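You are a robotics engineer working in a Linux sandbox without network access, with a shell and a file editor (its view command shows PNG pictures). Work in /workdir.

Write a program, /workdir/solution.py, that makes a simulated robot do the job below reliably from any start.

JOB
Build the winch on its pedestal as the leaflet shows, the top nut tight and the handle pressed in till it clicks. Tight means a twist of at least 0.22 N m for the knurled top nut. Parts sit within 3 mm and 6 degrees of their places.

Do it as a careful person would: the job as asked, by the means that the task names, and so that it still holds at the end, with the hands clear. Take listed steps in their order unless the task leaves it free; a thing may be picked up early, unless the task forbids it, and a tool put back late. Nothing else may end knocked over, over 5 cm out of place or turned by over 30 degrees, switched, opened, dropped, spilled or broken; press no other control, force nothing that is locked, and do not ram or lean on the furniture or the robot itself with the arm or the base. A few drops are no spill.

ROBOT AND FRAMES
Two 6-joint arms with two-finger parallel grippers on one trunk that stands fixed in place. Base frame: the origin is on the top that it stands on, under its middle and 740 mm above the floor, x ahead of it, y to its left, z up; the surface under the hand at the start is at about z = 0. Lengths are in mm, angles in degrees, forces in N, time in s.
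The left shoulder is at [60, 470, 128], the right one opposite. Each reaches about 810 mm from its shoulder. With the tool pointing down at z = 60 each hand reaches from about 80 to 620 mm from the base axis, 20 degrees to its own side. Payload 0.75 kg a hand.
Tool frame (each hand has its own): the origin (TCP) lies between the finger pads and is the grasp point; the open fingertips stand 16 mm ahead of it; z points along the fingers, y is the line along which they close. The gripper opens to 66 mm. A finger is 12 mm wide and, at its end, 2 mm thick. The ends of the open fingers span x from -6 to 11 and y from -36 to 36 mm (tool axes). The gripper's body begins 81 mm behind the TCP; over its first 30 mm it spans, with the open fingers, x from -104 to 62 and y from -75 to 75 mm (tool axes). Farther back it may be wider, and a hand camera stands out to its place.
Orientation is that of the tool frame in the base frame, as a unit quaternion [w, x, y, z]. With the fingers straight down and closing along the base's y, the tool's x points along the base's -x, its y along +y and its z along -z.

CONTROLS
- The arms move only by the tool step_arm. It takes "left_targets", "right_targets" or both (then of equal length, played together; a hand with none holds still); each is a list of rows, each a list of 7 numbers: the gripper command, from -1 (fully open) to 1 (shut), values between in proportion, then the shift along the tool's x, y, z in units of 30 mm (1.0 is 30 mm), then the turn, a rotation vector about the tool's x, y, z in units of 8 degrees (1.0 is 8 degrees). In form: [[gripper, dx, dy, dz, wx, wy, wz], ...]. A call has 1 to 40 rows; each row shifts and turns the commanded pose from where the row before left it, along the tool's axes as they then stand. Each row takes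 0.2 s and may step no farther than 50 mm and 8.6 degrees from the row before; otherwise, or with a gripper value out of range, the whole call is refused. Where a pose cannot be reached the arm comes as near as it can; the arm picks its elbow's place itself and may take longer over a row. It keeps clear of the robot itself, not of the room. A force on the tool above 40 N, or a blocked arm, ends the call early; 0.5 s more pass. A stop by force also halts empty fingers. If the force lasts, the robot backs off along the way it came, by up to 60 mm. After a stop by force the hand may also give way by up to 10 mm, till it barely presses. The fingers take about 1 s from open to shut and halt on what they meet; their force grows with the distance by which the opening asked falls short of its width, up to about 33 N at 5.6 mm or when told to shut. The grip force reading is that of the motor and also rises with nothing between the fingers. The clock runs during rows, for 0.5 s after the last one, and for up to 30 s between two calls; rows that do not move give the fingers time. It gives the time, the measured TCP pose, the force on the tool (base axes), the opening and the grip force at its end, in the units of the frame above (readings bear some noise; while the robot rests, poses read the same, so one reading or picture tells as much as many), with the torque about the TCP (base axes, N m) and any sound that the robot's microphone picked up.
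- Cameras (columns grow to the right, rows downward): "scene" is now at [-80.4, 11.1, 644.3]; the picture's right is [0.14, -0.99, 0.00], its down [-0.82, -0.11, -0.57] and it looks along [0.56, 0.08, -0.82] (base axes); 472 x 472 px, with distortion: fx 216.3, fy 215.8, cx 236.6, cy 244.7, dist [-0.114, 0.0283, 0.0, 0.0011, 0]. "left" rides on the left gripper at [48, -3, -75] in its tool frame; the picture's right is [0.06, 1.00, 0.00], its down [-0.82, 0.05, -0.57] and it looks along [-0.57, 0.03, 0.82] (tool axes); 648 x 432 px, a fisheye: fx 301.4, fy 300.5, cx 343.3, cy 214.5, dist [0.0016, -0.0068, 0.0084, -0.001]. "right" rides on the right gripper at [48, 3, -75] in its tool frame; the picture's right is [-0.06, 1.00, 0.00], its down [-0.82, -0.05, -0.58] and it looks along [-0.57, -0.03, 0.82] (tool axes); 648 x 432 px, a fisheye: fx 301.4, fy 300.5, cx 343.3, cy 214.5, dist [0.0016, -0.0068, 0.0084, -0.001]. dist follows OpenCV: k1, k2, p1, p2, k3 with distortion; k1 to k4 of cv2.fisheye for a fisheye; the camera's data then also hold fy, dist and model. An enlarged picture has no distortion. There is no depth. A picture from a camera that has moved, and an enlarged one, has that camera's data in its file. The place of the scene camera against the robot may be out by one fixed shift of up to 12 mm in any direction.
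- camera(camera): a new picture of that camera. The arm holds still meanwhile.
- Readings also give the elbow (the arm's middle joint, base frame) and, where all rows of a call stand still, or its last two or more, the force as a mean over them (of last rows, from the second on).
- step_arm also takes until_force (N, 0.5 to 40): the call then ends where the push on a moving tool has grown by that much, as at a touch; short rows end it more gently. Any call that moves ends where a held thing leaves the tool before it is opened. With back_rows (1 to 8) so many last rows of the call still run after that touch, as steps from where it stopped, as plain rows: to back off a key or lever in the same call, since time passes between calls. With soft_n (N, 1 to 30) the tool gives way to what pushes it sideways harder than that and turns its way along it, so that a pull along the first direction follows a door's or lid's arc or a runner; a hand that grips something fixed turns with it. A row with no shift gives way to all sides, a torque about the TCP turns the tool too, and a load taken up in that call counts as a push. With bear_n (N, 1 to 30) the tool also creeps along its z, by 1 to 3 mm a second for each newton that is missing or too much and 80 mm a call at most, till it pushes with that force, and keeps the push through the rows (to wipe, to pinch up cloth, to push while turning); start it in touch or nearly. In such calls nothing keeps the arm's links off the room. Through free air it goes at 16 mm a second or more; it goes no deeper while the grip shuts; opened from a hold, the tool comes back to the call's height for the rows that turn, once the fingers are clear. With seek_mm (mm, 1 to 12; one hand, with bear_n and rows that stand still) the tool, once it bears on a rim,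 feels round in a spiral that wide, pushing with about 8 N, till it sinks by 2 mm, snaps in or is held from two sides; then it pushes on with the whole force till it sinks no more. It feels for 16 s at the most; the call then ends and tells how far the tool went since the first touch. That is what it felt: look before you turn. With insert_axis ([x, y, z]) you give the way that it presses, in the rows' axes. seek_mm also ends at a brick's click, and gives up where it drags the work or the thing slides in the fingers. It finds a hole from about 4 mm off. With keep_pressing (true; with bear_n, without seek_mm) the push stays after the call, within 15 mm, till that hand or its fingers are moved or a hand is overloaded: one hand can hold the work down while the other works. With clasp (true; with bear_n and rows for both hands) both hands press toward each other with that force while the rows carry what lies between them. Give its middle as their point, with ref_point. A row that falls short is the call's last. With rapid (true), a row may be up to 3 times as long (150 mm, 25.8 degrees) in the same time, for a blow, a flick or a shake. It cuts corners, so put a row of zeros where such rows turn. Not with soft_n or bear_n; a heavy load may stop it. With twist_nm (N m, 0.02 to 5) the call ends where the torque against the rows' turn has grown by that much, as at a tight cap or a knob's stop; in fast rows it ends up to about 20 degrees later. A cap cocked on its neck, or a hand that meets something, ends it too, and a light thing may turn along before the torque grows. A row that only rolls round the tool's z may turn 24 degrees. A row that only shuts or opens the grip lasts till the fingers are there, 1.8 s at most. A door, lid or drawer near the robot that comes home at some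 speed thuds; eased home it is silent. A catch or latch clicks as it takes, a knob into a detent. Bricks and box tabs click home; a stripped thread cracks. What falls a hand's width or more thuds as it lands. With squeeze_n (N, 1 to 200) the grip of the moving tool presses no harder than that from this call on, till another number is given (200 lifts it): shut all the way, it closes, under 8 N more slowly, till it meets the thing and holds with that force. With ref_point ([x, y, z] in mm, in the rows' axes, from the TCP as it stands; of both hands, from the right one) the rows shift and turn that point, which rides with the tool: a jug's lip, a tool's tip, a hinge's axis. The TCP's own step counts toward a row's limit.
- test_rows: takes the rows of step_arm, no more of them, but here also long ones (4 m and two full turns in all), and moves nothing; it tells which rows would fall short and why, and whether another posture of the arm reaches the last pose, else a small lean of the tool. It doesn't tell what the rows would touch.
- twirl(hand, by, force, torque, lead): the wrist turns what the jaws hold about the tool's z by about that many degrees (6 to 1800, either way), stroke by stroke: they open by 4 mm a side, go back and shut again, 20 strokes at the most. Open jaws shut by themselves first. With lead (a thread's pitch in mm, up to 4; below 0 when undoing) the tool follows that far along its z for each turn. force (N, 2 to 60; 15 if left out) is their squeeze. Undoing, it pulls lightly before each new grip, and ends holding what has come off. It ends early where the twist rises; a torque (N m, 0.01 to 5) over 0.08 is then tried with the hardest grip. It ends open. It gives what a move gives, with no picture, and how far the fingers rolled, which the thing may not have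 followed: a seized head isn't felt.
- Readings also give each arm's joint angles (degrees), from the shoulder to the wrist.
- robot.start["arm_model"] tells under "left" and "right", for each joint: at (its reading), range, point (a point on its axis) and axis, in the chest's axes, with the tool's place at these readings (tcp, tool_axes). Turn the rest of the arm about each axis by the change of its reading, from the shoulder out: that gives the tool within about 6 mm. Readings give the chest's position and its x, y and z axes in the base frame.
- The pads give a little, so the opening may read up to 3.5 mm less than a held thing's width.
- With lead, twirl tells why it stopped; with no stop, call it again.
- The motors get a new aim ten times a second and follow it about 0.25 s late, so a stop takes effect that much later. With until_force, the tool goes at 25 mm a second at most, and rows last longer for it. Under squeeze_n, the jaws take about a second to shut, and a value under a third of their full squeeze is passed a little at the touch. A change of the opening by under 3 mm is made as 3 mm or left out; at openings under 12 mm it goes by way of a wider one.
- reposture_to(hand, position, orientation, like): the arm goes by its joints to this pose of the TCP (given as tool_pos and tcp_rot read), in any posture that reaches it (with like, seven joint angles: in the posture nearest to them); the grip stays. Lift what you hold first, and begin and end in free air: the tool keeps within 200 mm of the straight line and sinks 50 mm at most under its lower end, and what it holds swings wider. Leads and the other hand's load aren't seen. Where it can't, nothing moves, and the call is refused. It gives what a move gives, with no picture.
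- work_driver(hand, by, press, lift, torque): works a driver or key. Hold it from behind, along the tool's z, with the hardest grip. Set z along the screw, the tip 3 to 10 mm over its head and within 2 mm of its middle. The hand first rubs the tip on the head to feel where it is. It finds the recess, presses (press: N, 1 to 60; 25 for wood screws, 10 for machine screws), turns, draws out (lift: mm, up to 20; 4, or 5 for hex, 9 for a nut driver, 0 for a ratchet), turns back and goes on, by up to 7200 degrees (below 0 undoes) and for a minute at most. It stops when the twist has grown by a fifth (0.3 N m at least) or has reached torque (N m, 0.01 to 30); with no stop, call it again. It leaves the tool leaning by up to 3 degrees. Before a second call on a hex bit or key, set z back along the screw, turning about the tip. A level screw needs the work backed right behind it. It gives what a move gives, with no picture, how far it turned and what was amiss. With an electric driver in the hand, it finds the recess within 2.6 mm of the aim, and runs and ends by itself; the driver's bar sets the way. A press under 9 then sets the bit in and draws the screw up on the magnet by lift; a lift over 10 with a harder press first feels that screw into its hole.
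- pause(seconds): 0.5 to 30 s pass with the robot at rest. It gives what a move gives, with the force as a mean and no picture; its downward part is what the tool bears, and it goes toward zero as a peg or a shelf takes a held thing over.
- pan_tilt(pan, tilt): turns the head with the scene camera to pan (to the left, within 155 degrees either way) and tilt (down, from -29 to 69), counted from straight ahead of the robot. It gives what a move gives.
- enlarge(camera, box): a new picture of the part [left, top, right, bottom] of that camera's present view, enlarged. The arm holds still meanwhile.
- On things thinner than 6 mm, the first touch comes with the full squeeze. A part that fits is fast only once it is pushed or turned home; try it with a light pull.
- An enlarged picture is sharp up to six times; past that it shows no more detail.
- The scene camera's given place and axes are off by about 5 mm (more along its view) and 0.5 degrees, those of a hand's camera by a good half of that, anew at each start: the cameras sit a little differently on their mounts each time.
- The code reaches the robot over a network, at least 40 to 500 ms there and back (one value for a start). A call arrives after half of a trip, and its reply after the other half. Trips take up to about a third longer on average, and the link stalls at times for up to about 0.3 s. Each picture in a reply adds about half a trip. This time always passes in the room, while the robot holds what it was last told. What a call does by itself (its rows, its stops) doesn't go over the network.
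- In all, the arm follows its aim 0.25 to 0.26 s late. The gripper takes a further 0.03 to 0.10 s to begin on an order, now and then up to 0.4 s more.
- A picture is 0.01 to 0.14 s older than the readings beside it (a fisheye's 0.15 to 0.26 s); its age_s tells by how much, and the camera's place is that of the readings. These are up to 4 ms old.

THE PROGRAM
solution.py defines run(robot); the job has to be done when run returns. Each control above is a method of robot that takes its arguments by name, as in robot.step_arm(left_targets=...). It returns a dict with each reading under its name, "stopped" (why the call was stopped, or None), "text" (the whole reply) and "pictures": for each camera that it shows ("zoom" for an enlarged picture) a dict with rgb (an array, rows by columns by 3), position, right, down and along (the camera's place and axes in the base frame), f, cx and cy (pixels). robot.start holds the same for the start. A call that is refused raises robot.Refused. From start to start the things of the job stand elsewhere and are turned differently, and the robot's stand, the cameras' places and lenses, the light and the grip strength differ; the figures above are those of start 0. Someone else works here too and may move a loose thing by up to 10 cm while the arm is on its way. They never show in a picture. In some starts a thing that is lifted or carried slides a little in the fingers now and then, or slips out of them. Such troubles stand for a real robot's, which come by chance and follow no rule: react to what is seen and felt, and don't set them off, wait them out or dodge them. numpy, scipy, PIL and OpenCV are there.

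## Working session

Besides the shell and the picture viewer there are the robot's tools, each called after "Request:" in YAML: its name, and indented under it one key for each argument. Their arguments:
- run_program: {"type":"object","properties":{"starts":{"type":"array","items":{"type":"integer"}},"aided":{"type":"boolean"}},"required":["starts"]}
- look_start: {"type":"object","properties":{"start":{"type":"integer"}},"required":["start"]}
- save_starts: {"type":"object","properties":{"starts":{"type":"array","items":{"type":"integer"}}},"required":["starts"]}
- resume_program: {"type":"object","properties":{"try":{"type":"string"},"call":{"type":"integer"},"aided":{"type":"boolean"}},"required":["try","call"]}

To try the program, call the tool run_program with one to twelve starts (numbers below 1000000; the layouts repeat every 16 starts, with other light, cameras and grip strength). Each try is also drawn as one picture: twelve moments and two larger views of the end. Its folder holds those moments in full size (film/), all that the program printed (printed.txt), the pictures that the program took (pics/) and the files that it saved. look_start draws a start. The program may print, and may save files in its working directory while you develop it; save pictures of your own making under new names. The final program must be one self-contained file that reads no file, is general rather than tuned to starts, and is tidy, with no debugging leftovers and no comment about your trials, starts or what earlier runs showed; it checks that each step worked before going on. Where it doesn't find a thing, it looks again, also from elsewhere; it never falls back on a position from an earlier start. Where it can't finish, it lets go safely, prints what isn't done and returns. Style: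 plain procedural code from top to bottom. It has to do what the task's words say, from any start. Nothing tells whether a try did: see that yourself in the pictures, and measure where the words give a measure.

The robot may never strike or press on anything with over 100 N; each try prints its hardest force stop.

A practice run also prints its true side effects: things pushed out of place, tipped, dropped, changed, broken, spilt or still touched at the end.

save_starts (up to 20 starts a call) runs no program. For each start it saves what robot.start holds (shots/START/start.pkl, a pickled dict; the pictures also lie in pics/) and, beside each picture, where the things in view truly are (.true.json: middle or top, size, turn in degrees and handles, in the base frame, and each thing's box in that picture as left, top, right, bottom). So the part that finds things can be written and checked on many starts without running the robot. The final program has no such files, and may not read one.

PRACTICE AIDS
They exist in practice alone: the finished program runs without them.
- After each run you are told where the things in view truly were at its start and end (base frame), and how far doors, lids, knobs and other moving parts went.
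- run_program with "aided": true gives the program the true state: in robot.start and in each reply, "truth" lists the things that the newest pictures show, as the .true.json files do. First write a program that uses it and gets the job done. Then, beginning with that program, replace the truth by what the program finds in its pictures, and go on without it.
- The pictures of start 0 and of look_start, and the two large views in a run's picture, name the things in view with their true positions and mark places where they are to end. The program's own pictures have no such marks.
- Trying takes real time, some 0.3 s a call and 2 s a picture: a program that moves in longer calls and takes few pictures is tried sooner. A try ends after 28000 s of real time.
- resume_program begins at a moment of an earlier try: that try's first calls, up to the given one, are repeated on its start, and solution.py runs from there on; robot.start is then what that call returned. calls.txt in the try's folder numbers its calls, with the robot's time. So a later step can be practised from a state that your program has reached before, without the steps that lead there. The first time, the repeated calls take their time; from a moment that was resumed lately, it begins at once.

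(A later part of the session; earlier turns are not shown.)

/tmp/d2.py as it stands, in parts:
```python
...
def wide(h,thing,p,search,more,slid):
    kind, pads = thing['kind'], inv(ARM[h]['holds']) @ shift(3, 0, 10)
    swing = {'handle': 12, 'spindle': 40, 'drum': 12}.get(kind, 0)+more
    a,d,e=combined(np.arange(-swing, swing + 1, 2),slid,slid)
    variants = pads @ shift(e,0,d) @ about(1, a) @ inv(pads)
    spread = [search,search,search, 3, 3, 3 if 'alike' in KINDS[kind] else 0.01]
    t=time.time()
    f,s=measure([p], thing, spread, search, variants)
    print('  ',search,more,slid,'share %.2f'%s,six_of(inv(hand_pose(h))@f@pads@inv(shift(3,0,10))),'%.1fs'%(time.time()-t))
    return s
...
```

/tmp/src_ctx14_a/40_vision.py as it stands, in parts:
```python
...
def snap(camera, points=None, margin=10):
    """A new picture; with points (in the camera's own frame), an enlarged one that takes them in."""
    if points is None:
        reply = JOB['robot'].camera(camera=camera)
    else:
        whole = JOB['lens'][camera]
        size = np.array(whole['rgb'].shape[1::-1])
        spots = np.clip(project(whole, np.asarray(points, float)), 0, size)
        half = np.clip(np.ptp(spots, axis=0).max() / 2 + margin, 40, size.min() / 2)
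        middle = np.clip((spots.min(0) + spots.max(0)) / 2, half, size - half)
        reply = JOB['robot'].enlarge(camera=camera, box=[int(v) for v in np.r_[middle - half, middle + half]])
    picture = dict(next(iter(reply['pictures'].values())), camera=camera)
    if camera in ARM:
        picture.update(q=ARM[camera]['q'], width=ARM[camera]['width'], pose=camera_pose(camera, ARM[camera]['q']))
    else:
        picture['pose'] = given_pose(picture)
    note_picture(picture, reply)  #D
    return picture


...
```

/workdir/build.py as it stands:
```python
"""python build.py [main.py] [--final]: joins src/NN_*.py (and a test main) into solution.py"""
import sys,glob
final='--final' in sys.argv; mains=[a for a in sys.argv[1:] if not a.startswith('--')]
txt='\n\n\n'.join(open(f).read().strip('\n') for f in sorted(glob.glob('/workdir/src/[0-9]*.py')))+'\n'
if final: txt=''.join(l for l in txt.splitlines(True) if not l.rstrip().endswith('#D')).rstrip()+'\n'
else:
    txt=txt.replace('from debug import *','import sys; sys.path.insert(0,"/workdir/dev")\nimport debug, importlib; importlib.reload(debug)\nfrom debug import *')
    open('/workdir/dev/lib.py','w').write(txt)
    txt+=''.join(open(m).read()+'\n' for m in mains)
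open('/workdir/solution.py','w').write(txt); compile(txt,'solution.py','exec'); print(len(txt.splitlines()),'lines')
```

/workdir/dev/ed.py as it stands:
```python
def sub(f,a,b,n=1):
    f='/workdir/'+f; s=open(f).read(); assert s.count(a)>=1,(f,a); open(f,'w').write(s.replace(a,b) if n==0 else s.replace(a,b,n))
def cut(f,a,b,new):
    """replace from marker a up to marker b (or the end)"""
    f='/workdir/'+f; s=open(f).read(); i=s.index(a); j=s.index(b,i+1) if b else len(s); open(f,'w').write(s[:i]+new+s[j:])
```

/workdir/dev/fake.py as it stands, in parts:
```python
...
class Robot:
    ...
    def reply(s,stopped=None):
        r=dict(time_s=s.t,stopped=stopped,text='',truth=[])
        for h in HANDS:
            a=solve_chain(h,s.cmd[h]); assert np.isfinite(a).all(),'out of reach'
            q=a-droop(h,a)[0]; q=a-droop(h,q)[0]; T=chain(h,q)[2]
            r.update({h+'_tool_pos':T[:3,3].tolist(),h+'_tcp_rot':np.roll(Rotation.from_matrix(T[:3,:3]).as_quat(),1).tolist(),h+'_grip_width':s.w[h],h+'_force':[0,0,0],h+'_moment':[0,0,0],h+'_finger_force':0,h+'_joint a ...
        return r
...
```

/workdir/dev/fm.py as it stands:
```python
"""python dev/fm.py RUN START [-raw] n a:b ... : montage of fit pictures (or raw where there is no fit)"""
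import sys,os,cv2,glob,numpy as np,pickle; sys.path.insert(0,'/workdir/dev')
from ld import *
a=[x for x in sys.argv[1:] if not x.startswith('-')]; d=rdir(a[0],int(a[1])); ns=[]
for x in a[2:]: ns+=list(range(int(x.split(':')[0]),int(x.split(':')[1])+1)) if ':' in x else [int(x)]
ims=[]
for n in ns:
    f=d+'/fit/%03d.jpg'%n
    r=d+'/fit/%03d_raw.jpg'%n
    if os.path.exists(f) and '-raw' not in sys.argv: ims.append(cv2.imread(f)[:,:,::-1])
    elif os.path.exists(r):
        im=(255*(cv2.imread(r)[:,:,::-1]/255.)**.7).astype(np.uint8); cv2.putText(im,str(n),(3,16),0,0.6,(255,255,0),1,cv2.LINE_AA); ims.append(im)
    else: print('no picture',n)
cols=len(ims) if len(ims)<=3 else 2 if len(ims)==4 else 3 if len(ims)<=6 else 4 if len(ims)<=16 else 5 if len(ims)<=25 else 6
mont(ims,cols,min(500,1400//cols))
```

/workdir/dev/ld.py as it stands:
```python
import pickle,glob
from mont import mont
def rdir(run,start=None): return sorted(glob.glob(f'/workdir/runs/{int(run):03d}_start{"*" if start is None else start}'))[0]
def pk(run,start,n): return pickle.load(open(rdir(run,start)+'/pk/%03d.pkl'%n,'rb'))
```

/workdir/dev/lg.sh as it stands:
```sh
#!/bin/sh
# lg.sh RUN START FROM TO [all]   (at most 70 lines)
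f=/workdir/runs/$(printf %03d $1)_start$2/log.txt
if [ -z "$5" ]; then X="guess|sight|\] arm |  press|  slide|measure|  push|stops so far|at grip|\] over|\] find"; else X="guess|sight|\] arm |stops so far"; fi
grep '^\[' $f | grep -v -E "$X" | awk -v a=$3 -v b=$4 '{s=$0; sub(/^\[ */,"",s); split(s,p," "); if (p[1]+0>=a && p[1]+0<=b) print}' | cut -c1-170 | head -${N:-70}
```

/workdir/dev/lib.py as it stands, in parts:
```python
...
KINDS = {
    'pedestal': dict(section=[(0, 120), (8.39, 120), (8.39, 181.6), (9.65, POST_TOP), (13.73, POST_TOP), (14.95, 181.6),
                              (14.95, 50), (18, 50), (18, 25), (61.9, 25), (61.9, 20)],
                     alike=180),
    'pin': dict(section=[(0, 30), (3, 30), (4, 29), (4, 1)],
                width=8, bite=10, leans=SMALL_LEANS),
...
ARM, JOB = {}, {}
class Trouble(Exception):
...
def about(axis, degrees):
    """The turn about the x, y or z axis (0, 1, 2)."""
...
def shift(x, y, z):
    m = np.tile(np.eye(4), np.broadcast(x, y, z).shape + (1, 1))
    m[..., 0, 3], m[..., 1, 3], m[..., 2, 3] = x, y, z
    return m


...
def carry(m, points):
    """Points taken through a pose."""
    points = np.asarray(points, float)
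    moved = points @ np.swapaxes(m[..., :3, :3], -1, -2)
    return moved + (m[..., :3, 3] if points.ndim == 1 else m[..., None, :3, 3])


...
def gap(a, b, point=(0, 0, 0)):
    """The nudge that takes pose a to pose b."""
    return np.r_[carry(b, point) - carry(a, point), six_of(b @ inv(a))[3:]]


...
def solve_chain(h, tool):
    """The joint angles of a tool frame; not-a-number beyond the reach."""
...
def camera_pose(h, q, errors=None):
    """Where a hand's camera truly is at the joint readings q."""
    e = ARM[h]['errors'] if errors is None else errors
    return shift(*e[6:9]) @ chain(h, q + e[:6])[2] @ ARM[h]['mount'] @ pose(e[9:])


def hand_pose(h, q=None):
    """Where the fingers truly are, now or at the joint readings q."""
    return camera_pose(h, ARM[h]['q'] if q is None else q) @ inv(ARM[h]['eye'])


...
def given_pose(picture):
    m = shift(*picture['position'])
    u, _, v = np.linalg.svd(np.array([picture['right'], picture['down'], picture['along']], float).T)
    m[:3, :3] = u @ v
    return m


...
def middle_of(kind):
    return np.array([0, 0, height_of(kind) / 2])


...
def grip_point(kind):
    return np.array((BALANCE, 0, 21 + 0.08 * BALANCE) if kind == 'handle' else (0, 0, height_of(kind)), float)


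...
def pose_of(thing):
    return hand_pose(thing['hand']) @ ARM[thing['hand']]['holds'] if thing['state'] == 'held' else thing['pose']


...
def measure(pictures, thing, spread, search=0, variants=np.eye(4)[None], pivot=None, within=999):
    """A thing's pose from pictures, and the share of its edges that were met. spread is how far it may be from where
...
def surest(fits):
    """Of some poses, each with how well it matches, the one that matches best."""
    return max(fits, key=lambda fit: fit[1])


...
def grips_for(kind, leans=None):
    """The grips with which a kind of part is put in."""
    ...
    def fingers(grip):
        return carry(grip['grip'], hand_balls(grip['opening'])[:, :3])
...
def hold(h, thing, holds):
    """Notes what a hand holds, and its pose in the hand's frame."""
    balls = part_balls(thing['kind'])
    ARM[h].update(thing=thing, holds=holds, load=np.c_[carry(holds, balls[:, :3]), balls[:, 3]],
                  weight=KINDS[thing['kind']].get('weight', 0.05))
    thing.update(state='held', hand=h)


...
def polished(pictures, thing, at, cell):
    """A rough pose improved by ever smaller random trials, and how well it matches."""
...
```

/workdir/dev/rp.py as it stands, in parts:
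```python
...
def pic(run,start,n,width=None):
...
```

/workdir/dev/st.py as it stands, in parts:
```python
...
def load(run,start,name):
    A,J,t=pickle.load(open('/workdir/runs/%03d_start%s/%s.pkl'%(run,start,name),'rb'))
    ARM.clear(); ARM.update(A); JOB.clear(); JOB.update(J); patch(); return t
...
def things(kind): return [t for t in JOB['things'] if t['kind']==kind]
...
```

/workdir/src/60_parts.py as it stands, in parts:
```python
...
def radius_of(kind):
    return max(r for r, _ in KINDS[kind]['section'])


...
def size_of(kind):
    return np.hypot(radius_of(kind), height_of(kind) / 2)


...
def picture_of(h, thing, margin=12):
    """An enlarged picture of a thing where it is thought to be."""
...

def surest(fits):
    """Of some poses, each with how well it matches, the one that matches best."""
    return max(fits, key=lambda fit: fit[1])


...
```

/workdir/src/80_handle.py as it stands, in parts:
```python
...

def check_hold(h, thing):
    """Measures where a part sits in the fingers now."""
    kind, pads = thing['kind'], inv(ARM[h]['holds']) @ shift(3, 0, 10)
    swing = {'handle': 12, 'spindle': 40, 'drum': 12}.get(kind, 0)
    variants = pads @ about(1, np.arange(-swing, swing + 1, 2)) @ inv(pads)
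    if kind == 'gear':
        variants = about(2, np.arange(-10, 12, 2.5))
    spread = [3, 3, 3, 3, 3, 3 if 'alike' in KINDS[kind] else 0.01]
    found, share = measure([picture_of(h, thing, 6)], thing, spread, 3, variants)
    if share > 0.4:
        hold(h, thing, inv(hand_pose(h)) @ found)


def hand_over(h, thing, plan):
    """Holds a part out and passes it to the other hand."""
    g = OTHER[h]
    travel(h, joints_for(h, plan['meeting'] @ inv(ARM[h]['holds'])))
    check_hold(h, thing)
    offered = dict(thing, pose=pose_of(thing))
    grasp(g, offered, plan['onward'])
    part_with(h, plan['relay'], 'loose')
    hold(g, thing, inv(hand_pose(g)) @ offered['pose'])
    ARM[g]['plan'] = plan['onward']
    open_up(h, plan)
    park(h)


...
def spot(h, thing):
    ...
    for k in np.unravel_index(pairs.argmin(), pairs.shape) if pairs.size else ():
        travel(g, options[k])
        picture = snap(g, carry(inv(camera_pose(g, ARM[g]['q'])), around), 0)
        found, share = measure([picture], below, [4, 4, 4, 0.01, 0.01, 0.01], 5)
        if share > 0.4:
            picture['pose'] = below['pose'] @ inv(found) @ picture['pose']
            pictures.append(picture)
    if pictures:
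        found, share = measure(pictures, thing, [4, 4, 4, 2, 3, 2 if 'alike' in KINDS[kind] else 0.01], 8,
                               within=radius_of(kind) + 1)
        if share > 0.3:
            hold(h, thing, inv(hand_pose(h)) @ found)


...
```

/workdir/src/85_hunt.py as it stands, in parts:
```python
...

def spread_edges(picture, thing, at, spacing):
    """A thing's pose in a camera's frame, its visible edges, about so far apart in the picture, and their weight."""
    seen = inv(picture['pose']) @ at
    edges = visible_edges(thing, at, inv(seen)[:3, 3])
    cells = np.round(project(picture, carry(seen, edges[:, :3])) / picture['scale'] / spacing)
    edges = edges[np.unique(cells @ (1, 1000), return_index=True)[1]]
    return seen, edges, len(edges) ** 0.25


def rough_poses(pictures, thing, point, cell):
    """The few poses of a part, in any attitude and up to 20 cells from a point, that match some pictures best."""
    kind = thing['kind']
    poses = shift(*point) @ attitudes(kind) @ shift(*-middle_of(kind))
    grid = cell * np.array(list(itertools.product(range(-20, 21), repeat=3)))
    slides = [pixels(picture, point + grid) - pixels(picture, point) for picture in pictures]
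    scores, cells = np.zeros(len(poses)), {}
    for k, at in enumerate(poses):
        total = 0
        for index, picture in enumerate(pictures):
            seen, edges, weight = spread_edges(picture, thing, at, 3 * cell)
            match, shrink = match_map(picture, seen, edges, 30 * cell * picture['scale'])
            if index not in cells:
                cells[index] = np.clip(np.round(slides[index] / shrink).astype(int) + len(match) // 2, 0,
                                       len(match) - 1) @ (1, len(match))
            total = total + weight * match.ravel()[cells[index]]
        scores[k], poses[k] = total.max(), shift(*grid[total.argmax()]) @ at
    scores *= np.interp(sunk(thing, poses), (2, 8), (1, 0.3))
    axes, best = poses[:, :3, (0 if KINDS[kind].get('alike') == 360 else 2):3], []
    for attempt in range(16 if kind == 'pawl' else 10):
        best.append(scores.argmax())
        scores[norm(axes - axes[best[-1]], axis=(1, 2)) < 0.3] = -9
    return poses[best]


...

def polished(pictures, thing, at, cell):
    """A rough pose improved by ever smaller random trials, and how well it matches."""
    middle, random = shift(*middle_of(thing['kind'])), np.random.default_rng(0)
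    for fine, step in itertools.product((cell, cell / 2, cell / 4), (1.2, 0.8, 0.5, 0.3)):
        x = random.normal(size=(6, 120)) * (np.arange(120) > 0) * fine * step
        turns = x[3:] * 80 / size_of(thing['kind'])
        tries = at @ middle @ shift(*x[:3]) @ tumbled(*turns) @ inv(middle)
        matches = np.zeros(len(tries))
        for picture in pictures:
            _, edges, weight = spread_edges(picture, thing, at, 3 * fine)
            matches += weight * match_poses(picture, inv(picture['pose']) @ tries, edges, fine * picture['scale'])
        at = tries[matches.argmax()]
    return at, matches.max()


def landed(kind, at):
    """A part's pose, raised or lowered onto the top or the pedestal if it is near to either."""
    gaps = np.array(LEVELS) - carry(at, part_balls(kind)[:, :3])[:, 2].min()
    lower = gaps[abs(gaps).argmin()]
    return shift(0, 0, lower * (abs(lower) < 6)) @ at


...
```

```bash
cd /workdir && N=30 dev/lg.sh 48 54 1085 1200 all | cut -c1-140; python dev/fm.py 48 54 151 152 153
```

```text
[1093  651 p151] at grip 4 [ 0.03  0.44  0.84 -0.17 -0.1   0.85]
[1095  651 p151] gripped drum 56.6 33.0 [ 0.22 -0.13  0.92 -0.26 -0.11  0.78]
[1102  655 p152] measure drum [ -6.77  -0.51  -1.14   3.08 -11.52  -0.31] 0.12 242 check_hold
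[1110  659 p153] measure cage [ 1.21  0.06  0.42 -0.    0.    0.  ] 0.72 112 spot
[1119  664 p154] measure cage [-0.32  0.37  0.17  0.   -0.    0.  ] 0.87 117 spot
[1119  664 p154] measure drum [-5.02  0.01 -1.35 -6.95 -7.98 -1.75] 0.15 712 spot
[1123  666 p154]   slide [ 0.06  0.41  0.63 -0.03  0.06  0.05] [1.2, -1.2, -5.9]
[1126  666 p154]   slide [ 0.03  0.55 -0.15  0.12 -0.06 -0.1 ] [0.5, -2.8, -4.9]
[1128  667 p154]   slide [ 0.06  0.59  0.38  0.04 -0.14 -0.  ] [-0.3, 0.0, -6.1]
[1130  668 p154]   slide [-0.15  1.03 -0.38  0.38 -0.24 -0.02] [-0.1, 1.5, -5.6]
[1133  669 p154]   slide [-0.62 -0.2  -1.21  0.31  0.08 -0.01] [0.1, -1.8, -5.5]
[1135  670 p154]   slide [-0.22 -1.05  2.17 -0.22 -0.41 -0.19] [-2.0, 1.1, -3.7]
[1137  672 p154]   slide [ 0.82 -1.83  9.37 -0.57 -1.12  0.03] [-2.0, 1.2, 0.9]
[1139  674 p154]   press [ 0.63 -1.27  8.71  0.5  -1.21 -0.18] [-1.38  0.58 -2.28] [-2.1  1.3  4.2]
[1141  675 p154]   press [ 0.26 -1.82  8.75 -0.28 -0.91 -0.01] [-1.63  2.38 -7.73] [-0.1  1.1  5. ]
[1142  676 p154]   press [ 0.82 -1.68  8.89 -0.49 -1.26 -0.2 ] [-1.2   2.67 -8.03] [ 0.6 -0.6  4.9]
[1144  678 p154]   press [ 0.78 -1.44  8.79 -0.1  -1.21 -0.33] [-1.46  1.98 -5.38] [-0.5 -0.6  4.5]
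[1168  693 p154] over 12 [ 0.76 -0.17 -1.36  0.02  0.85 -0.25]
[1170  694 p154]   press [ 0.45 -0.21  2.97 -0.16  0.65  0.05] [-0.05  0.51 -0.95] [-1.7  1.2 -4.6]
[1171  695 p154]   press [ 0.41  0.06 -0.52 -0.4   0.7   0.2 ] [ 0.04  0.23 -0.55] [-2.2  2.  -4.3]
[1171  695 p154] in at attempt 0
[1174  697 p154]   slide [-1.15 -0.62 -1.1   0.11 -0.07 -0.08] [-2.5, -1.3, -4.4]
[1176  699 p154]   slide [-1.97 -0.88  7.53  0.07 -0.83 -0.14] [-5.3, 5.9, 0.6]
[1177  700 p154]   press [-1.83 -0.63  7.32 -0.03 -0.68 -0.06] [ 1.84  0.55 -2.39] [-6.3  5.7  2.7]
[1179  701 p154]   press [-0.92 -0.13  2.19 -0.44  0.74  0.01] [ 2.31  0.76 -0.79] [-5.3  6.4 -0.8]
[1181  702 p154]   press [-1.09 -1.2  -6.48  0.13  1.14 -0.16] [3.44 1.39 3.31] [-4.   3.3 -4.1]
[1183  704 p154]   slide [-2.15 -1.14  3.95  0.3  -0.34 -0.15] [-4.6, 5.6, 3.6]
[1185  706 p154]   slide [-2.15 -0.73  3.96  0.01 -0.54 -0.1 ] [-6.7, 9.4, 5.1]
[1186  707 p154]   slide [-2.15 -0.67  3.96 -0.08 -0.56 -0.17] [-8.7, 6.9, 7.9]
[1188  709 p154]   slide [-2.16 -0.59  3.96 -0.06 -0.56 -0.01] [-8.2, 5.9, 7.9]
```

View /workdir/v/a.png

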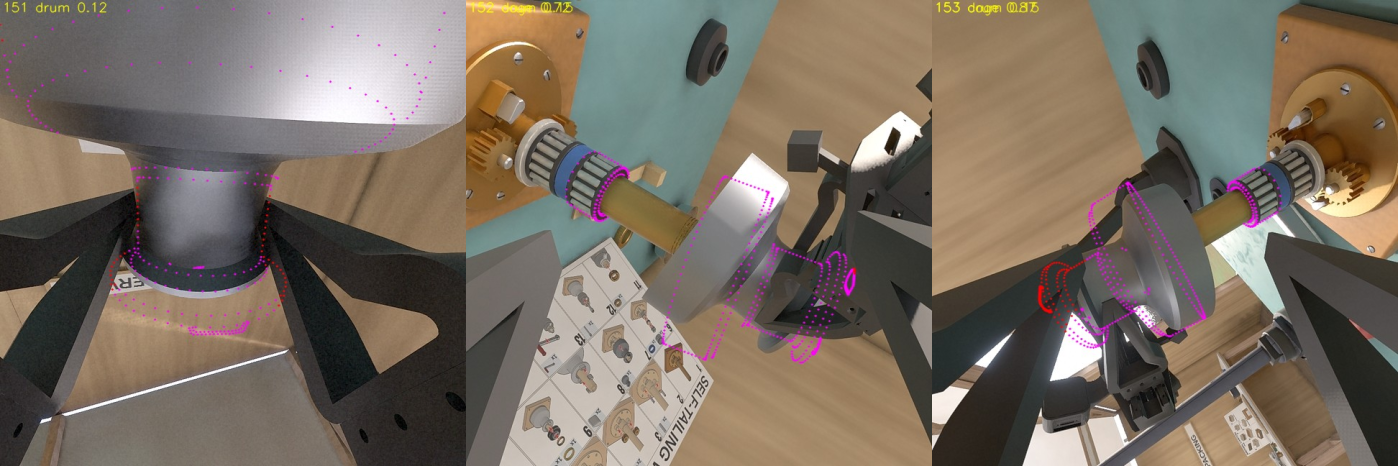

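```bash
cd /workdir && sed -i 's/a,d,e=combined(np.arange(-swing, swing + 1, 2),slid,slid)/a,d=combined(np.arange(-swing, swing + 1, 2),slid)/; s/pads @ shift(e,0,d) @ about(1, a) @ inv(pads)/pads @ about(1, a) @ inv(pads) @ shift(0,0,-d)/; s/for a in ((3,0,(-6,-3,0,3,6)),.*/for a in ((3,0,range(0,22,3)),(6,0,range(0,22,3)),(8,6,range(0,22,3)),(6,6,range(0,22,2)),(6,6,range(0,22,4))):/' /tmp/d2.py && python /tmp/d2.py
```

```text
52 ring 189 left [  56.   -5.  107.  -41.   59. -110.]
   3 0 range(0, 22, 3) share 0.15 [-12.75   0.42  13.44  -0.06  -0.13  -0.05] 0.2s
   6 0 range(0, 22, 3) share 0.84 [ 4.35 -0.07  2.87 -0.49 -0.01 -0.41] 0.1s
   8 6 range(0, 22, 3) share 0.84 [ 4.35 -0.07  2.87 -0.49 -0.01 -0.41] 0.1s
   6 6 range(0, 22, 2) share 0.84 [ 4.35 -0.07  2.87 -0.49 -0.01 -0.41] 0.1s
   6 6 range(0, 22, 4) share 0.84 [ 4.35 -0.07  2.87 -0.49 -0.01 -0.41] 0.1s
54 drum 151 right [ 82.  24.  81. -90.  65.  99.]
   3 0 range(0, 22, 3) share 0.12 [ 0.13  0.06 -1.99  0.2  -0.78 -0.13] 0.3s
   6 0 range(0, 22, 3) share 0.28 [14.22  1.63  4.69  0.19  9.6   0.21] 0.2s
   8 6 range(0, 22, 3) share 0.30 [12.6   0.68  5.78  0.13 12.5   0.  ] 0.3s
   6 6 range(0, 22, 2) share 0.30 [14.93  1.2   4.29  0.19  9.12 -0.09] 0.3s
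   6 6 range(0, 22, 4) share 0.28 [14.22  1.63  4.69  0.19  9.6   0.21] 0.2s
```

View /workdir/v/a.png

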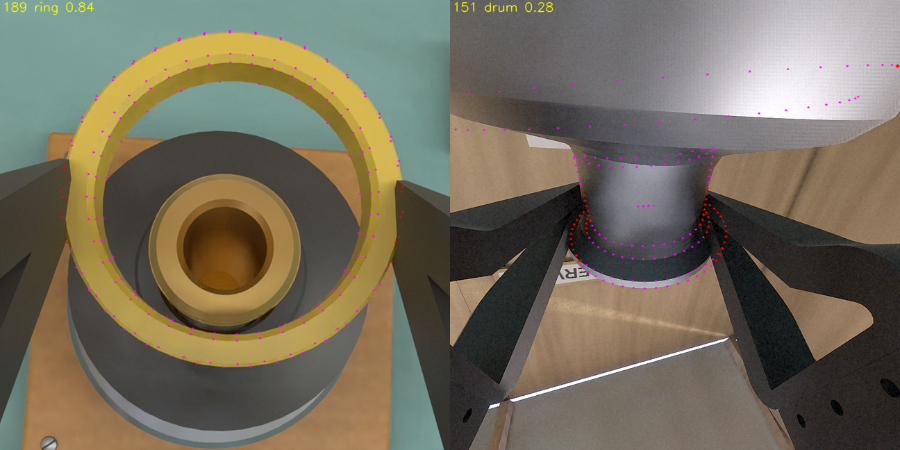

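```bash
cd /workdir && cat > /tmp/d3.py <<'EOF'
exec(open('/workdir/dev/st.py').read()); exec(open('/workdir/dev/rp.py').read())
DBG['log']=open('/dev/null','w'); DBG['t0']=0
def prep(run,start,n,h,width):
    p=pic(run,start,n); q=solve_chain(h,given_pose(p)@inv(ARM[h]['mount']))
    p.update(camera=h,q=q,pose=camera_pose(h,q),width=width,n=n); return p
def wide(ps,thing,cell,down=(0,)):
    t=time.time(); at0=pose_of(thing)
    for p in ps: p['scale']=p['f']/carry(inv(p['pose'])@at0,middle_of(thing['kind']))[2]; p.pop('drawn',None)
    at,m=surest(polished(ps,thing,shift(0,0,-d)@at0,cell) for d in down)
    f,s=measure(ps,dict(thing,pose=at,state='loose'),[3,3,3,3,3,0.01])
    print('  ',cell,down,'share %.2f m %.2f'%(s,m),gap(at0,f,grip_point(thing['kind'])),'%.1fs'%(time.time()-t))
ims=[]
load(48,54,'trouble1027'); t=things('drum')[0]
p=prep(48,54,151,'right',56.6); ARM['right']['q']=p['q']; ARM['right']['width']=56.6
hold(h:='right',t,inv(grips_for('drum')[0]['grip']))
t['state']='lost'; P=pose_of(dict(t,state='held')); t.update(state='lost',pose=P)
for a in ((2,(0,)),(4,(0,)),(4,(0,8,16)),(2,(0,5,10,15,20)),(1,(0,5,10,15,20))): wide([p],t,*a)
ims.append(p['drawn'])
ps=[prep(48,54,n,'left',66) for n in (152,153)]
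t['pose']=shift(*JOB['pedestal'][:2,3]-P[:2,3],27+156+9-P[2,3])@P
for a in ((2,(0,)),(4,(0,)),(4,(0,8,16)),(2,(0,5,10,15,20))): wide(ps,t,*a)
ims+=[p['drawn'] for p in ps]
cv2.imwrite('/workdir/v/a.png',np.hstack([cv2.resize(i,(500,500)) for i in ims]))
EOF
python /tmp/d3.py
```

```text
   2 (0,) share 0.20 m 0.21 [-1.94 -5.72  0.24  4.47 -2.54 -2.91] 0.4s
   4 (0,) share 0.50 m 0.48 [ 10.82  -1.34 -12.85   4.34  10.72  -0.66] 0.3s
   4 (0, 8, 16) share 0.52 m 0.51 [  9.8   -1.64 -15.45   4.19  13.41   5.31] 0.6s
   2 (0, 5, 10, 15, 20) share 0.44 m 0.33 [ 11.38  -0.9  -11.32   4.33   9.18  -2.94] 0.9s
   1 (0, 5, 10, 15, 20) share 0.29 m 0.19 [  6.39   1.42 -14.47  -1.79   4.63  -1.03] 1.1s/workdir/dev/lib.py:1129: RuntimeWarning: invalid value encountered in cast
  return shape['body'][np.clip(steps[..., 2] * 10 + 10.5, 0, 1999).astype(int),
/workdir/dev/lib.py:1130: RuntimeWarning: invalid value encountered in cast
  np.clip(outward * 10 + 0.5, 0, 699).astype(int)].any(1)
Traceback (most recent call last):
  File "/tmp/d3.py", line 21, in <module>
    for a in ((2,(0,)),(4,(0,)),(4,(0,8,16)),(2,(0,5,10,15,20))): wide(ps,t,*a)
                                                                  ~~~~^^^^^^^^^
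  File "/tmp/d3.py", line 9, in wide
    at,m=surest(polished(ps,thing,shift(0,0,-d)@at0,cell) for d in down)
         ~~~~~~^^^^^^^^^^^^^^^^^^^^^^^^^^^^^^^^^^^^^^^^^^^^^^^^^^^^^^^^^
  File "/workdir/dev/lib.py", line 1311, in surest
    return max(fits, key=lambda fit: fit[1])
  File "/tmp/d3.py", line 9, in <genexpr>
    at,m=surest(polished(ps,thing,shift(0,0,-d)@at0,cell) for d in down)
                ~~~~~~~~^^^^^^^^^^^^^^^^^^^^^^^^^^^^^^^^^
  File "/workdir/dev/lib.py", line 2478, in polished
    _, edges, weight = spread_edges(picture, thing, at, 3 * fine)
                       ~~~~~~~~~~~~^^^^^^^^^^^^^^^^^^^^^^^^^^^^^^
  File "/workdir/dev/lib.py", line 2432, in spread_edges
    edges = visible_edges(thing, at, inv(seen)[:3, 3])
  File "/workdir/dev/lib.py", line 1182, in visible_edges
    edges = part_edges(thing['kind'], eye)
  File "/workdir/dev/lib.py", line 1177, in part_edges
    return edges[~hidden_by(kind, edges, eye)]
                  ~~~~~~~~~^^^^^^^^^^^^^^^^^^
  File "/workdir/dev/lib.py", line 1129, in hidden_by
    return shape['body'][np.clip(steps[..., 2] * 10 + 10.5, 0, 1999).astype(int),
           ~~~~~~~~~~~~~^^^^^^^^^^^^^^^^^^^^^^^^^^^^^^^^^^^^^^^^^^^^^^^^^^^^^^^^^
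IndexError: index -9223372036854775808 is out of bounds for axis 0 with size 2000
```

View /workdir/v/a.png

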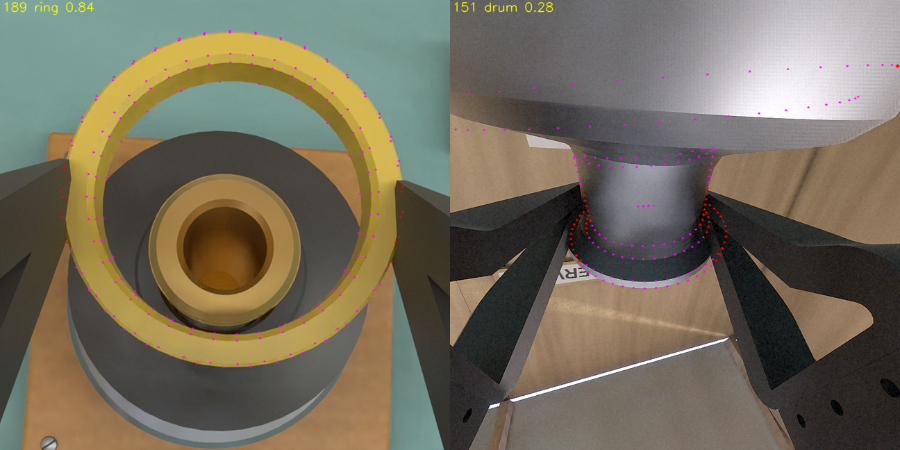

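```bash
cd /workdir && grep "PLAN drum" runs/048_start54/log.txt | cut -c1-150 | head -3; sed -i "s/'right'/'HH'/g; s/'left'/'right'/g; s/'HH'/'left'/g" /tmp/d3.py; python /tmp/d3.py
```

```text
[1002  594 p133] PLAN drum [303.66 264.82   0.5 ] left lean -80 score 33.6 {'seat_spin': 180.0, 'release': 1.0} 
[1055  641 p149] PLAN drum [302.55 265.1    0.  ] left lean -80 score 33.2 {'seat_spin': 0.0, 'release': 1.0} 
[3941 3284 p160] PLAN drum [326.48  43.68  27.  ] left lean -80 score 23.0 {'angle': 20.0} 
   2 (0,) share 0.37 m 0.32 [11.59  3.33 -6.9  -1.16  4.87 -2.17] 0.3s
   4 (0,) share 0.54 m 0.50 [  7.68   2.53 -14.52  -3.15  10.99   2.49] 0.2s
   4 (0, 8, 16) share 0.54 m 0.50 [  7.68   2.53 -14.52  -3.15  10.99   2.49] 0.5s
   2 (0, 5, 10, 15, 20) share 0.53 m 0.47 [  7.74   2.45 -14.45  -3.05  10.94   3.09] 0.9s
   1 (0, 5, 10, 15, 20) share 0.25 m 0.19 [  3.94  -3.12 -12.86   1.41   1.4   -2.18] 1.0s
   2 (0,) share 0.67 m 0.95 [  3.69   2.41 -13.77  -3.74  10.99   1.64] 0.9s
   4 (0,) share 0.67 m 1.49 [  3.64   2.37 -13.75  -2.64  11.3   12.28] 0.5s
   4 (0, 8, 16) share 0.66 m 1.50 [  3.61   2.41 -13.79  -3.28  11.11   6.7 ] 1.2s
   2 (0, 5, 10, 15, 20) share 0.66 m 1.52 [  3.62   2.38 -13.77  -3.49  11.06   4.31] 2.0s
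```

View /workdir/v/a.png

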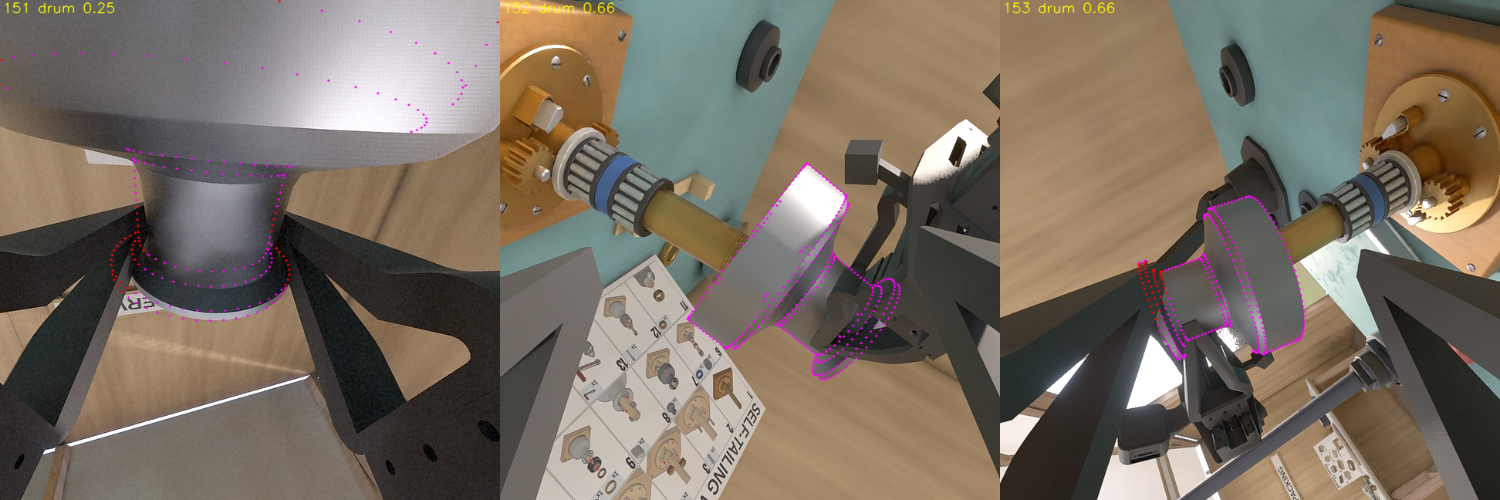

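```bash
cd /workdir && cat > /tmp/e2.py <<'EOF'
import sys; sys.path.insert(0,'dev')
from ed import *
s=open('src/85_hunt.py').read()
a=s.index('def spread_edges'); b=s.index('def rough_poses'); spread=s[a:b]; s=s[:a]+s[b:]
a=s.index('def polished'); b=s.index('def landed'); pol=s[a:b]; s=s[:a]+s[b:]
open('src/85_hunt.py','w').write(s)
pol=pol.replace('def polished(pictures, thing, at, cell):','def polished(pictures, thing, at, cell, spin=True):')
pol=pol.replace('"""A rough pose improved by ever smaller random trials, and how well it matches."""','"""A rough pose improved by ever smaller random trials, with or without a spin about the part\'s axis, and how well\n    it matches."""')
pol=pol.replace("turns = x[3:] * 80 / size_of(thing['kind'])","turns = x[3:] * [[1], [1], [spin]] * 80 / size_of(thing['kind'])")
sub('src/60_parts.py','def surest(fits):',spread+pol+'def surest(fits):')
sub('src/85_hunt.py','''    for picture in pictures:
        picture['scale'] = picture['f'] / carry(inv(picture['pose']), point)[2]
''','')
sub('src/40_vision.py','''    picture = dict(next(iter(reply['pictures'].values())), camera=camera)
''','''    picture = dict(next(iter(reply['pictures'].values())), camera=camera)
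    if points is not None:
        picture['scale'] = picture['f'] / np.mean(points, 0)[2]
''')
cut('src/80_handle.py','def check_hold(h, thing):','def hand_over','''def gauge_hold(h, thing, pictures, spread, search, variants=np.eye(4)[None], within=999):
    """Notes where pictures show a part to sit in the fingers. If it matches poorly, it may have slid some way."""
    found, share = measure(pictures, thing, spread, search, variants, within=within)
    if share < 0.5:
        at = pose_of(thing)
        slid = inv(at) @ polished(pictures, thing, at, max(size_of(thing['kind']) / 20, 1.5), False)[0]
        fits = [measure(pictures, thing, spread, 8, guesses, within=within) for guesses in (variants, slid[None])]
        found, share = surest([(found, share + 0.1)] + fits)
    if share > 0.4:
        hold(h, thing, inv(hand_pose(h)) @ found)


def check_hold(h, thing):
    """Looks with a hand's own camera at how a part sits in its fingers."""
    kind, pads = thing['kind'], inv(ARM[h]['holds']) @ shift(3, 0, 10)
    swing = {'handle': 24, 'spindle': 40, 'drum': 16}.get(kind, 0)
    variants = pads @ about(1, np.arange(-swing, swing + 1, 2)) @ inv(pads)
    if kind == 'gear':
        variants = about(2, np.arange(-10, 12, 2.5))
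    gauge_hold(h, thing, [picture_of(h, thing, 6)], [3, 3, 3, 3, 3, 3 if 'alike' in KINDS[kind] else 0.01], 3, variants)


''')
sub('src/80_handle.py','''        found, share = measure(pictures, thing, [4, 4, 4, 2, 3, 2 if 'alike' in KINDS[kind] else 0.01], 8,
                               within=radius_of(kind) + 1)
        if share > 0.3:
            hold(h, thing, inv(hand_pose(h)) @ found)
''','''        gauge_hold(h, thing, pictures, [4, 4, 4, 2, 3, 2 if kind == 'handle' else 0.01], 8, within=radius_of(kind) + 1)
''')
EOF
python /tmp/e2.py; python build.py; grep -n "snap(" src/*.py | cut -c1-170; grep -n "'scale'" src/*.py | cut -c1-150; grep -n "def blind" -A25 dev/fake.py
```

```text
2717 lines
src/40_vision.py:34:def snap(camera, points=None, margin=10):
src/50_calibrate.py:60:    picture = snap(h, carry(seen, edges[:, :3]), 8 + 300 * angle)
src/50_calibrate.py:128:        picture = snap(h, carry(seen, [(0, width / 2 + 12, 20), (0, -width / 2 - 12, 20), (10, 0, -10)]), 20)
src/55_pedestal.py:14:        whole = JOB['lens']['scene'] = snap('scene')
src/55_pedestal.py:21:            picture = snap('scene', carry(guess, np.vstack([circle(135, 20), circle(40, POST_TOP)])[:, :3]), 0)
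src/60_parts.py:208:    return snap(h, carry(inv(camera_pose(h, ARM[h]['q'])) @ pose_of(thing), outline[:, :3]), 0)
src/65_survey.py:9:        picture = snap(h, carry(inv(at), [(xs[rows][i], ys[columns][j], 0) for i in (0, -1) for j in (0, -1)]), 0)
src/80_handle.py:149:    picture = snap(h, carry(inv(camera_pose(h, ARM[h]['q'])), around), 0)
src/80_handle.py:177:        picture = snap(g, carry(inv(camera_pose(g, ARM[g]['q'])), around), 0)
src/85_hunt.py:120:        pictures.append(snap(h, carry(inv(camera_pose(h, ARM[h]['q'])), around), 0))
src/40_vision.py:47:        picture['scale'] = picture['f'] / np.mean(points, 0)[2]
src/60_parts.py:252:    cells = np.round(project(picture, carry(seen, edges[:, :3])) / picture['scale'] / spacing)
src/60_parts.py:268:            matches += weight * match_poses(picture, inv(picture['pose']) @ tries, edges, fine * picture['scale'])
src/85_hunt.py:24:            match, shrink = match_map(picture, seen, edges, 30 * cell * picture['scale'])
51:def blind():
52-    G['measure']=lambda pictures,thing,*a,**k:(pose_of(thing),0.9)
```

```bash
cd /workdir && cat > /tmp/d4.py <<'EOF'
exec(open('/workdir/dev/st.py').read()); exec(open('/workdir/dev/rp.py').read())
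DBG['log']=sys.stdout; DBG['t0']=0
def prep(run,start,n,h,width):
    p=pic(run,start,n); q=solve_chain(h,given_pose(p)@inv(ARM[h]['mount']))
    p.update(camera=h,q=q,pose=camera_pose(h,q),width=width,n=n); return p
def check(run,start,n,h,t,width):
    p=prep(run,start,n,h,width); ARM[h].update(q=p['q'],width=width)
    def fake(camera,points,margin):
        p['scale']=p['f']/np.mean(points,0)[2]; return p
    lib.snap=fake; before=pose_of(t); check_hold(h,t); print('=>',t['kind'],gap(before,pose_of(t),grip_point(t['kind'])))
load(48,54,'trouble1027'); t=things('drum')[0]; hold('left',t,inv(grips_for('drum')[0]['grip'])); check(48,54,151,'left',t,56.6)
load(48,52,'trouble2060'); t=things('ring')[0]; check(48,52,189,'left',t,54)
EOF
python /tmp/d4.py | cut -c1-150; python dev/lint.py | tail -5; (OMP_NUM_THREADS=1 python dev/dry.py 0 0 5 > /tmp/dry_a.txt 2>&1 & OMP_NUM_THREADS=1 python dev/dry.py 0 7 12 > /tmp/dry_b.txt 2>&1; wait; cat /tmp/dry_a.txt /tmp/dry_b.txt)
```

```text
[   0 1798376557 p0] measure drum [ -5.8   -2.1   -1.84   3.7  -11.3    0.03] 0.09 193 gauge_hold
[   0 1798376558 p0] measure drum [ 2.15  0.21 -3.15  0.12 -2.27  0.13] 0.06 182 gauge_hold
[   0 1798376558 p0] measure drum [  7.7    2.31 -14.84  -3.42  11.21   0.17] 0.54 142 gauge_hold
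=> drum [  7.7    2.31 -14.84  -3.42  11.21   0.17]
[   0 1798376558 p0] measure ring [-2.95  0.65 -0.03  0.24  0.01 -0.  ] 0.16 168 gauge_hold
[   0 1798376559 p0] measure ring [ 5.18 -0.03  0.6  -0.64 -0.01 -0.  ] 0.83 166 gauge_hold
[   0 1798376559 p0] measure ring [ 5.11 -0.03  0.33 -0.62 -1.14  0.13] 0.8 169 gauge_hold
=> ring [ 5.18 -0.03  0.6  -0.64 -0.01 -0.  ]
get_ready unused  undefined {'note'} shadows 
build unused  undefined {'note_state'} shadows 
run unused  undefined {'note_end', 'traceback', 'note'} shadows 
long [(2161, 129)]
blank runs 0 lines 2717
0 done 20 t 1363 cpu 63 relays ['pawl', 'pawl', 'pawl'] []
5 done 20 t 1461 cpu 81 relays ['pin', 'pawl', 'pawl', 'pawl', 'handle'] []
7 done 20 t 1244 cpu 61 relays ['handle'] []
12 done 20 t 1329 cpu 72 relays ['pawl', 'pawl', 'handle'] []
```

```bash
cd /workdir && python build.py
```

```text
2717 lines
```

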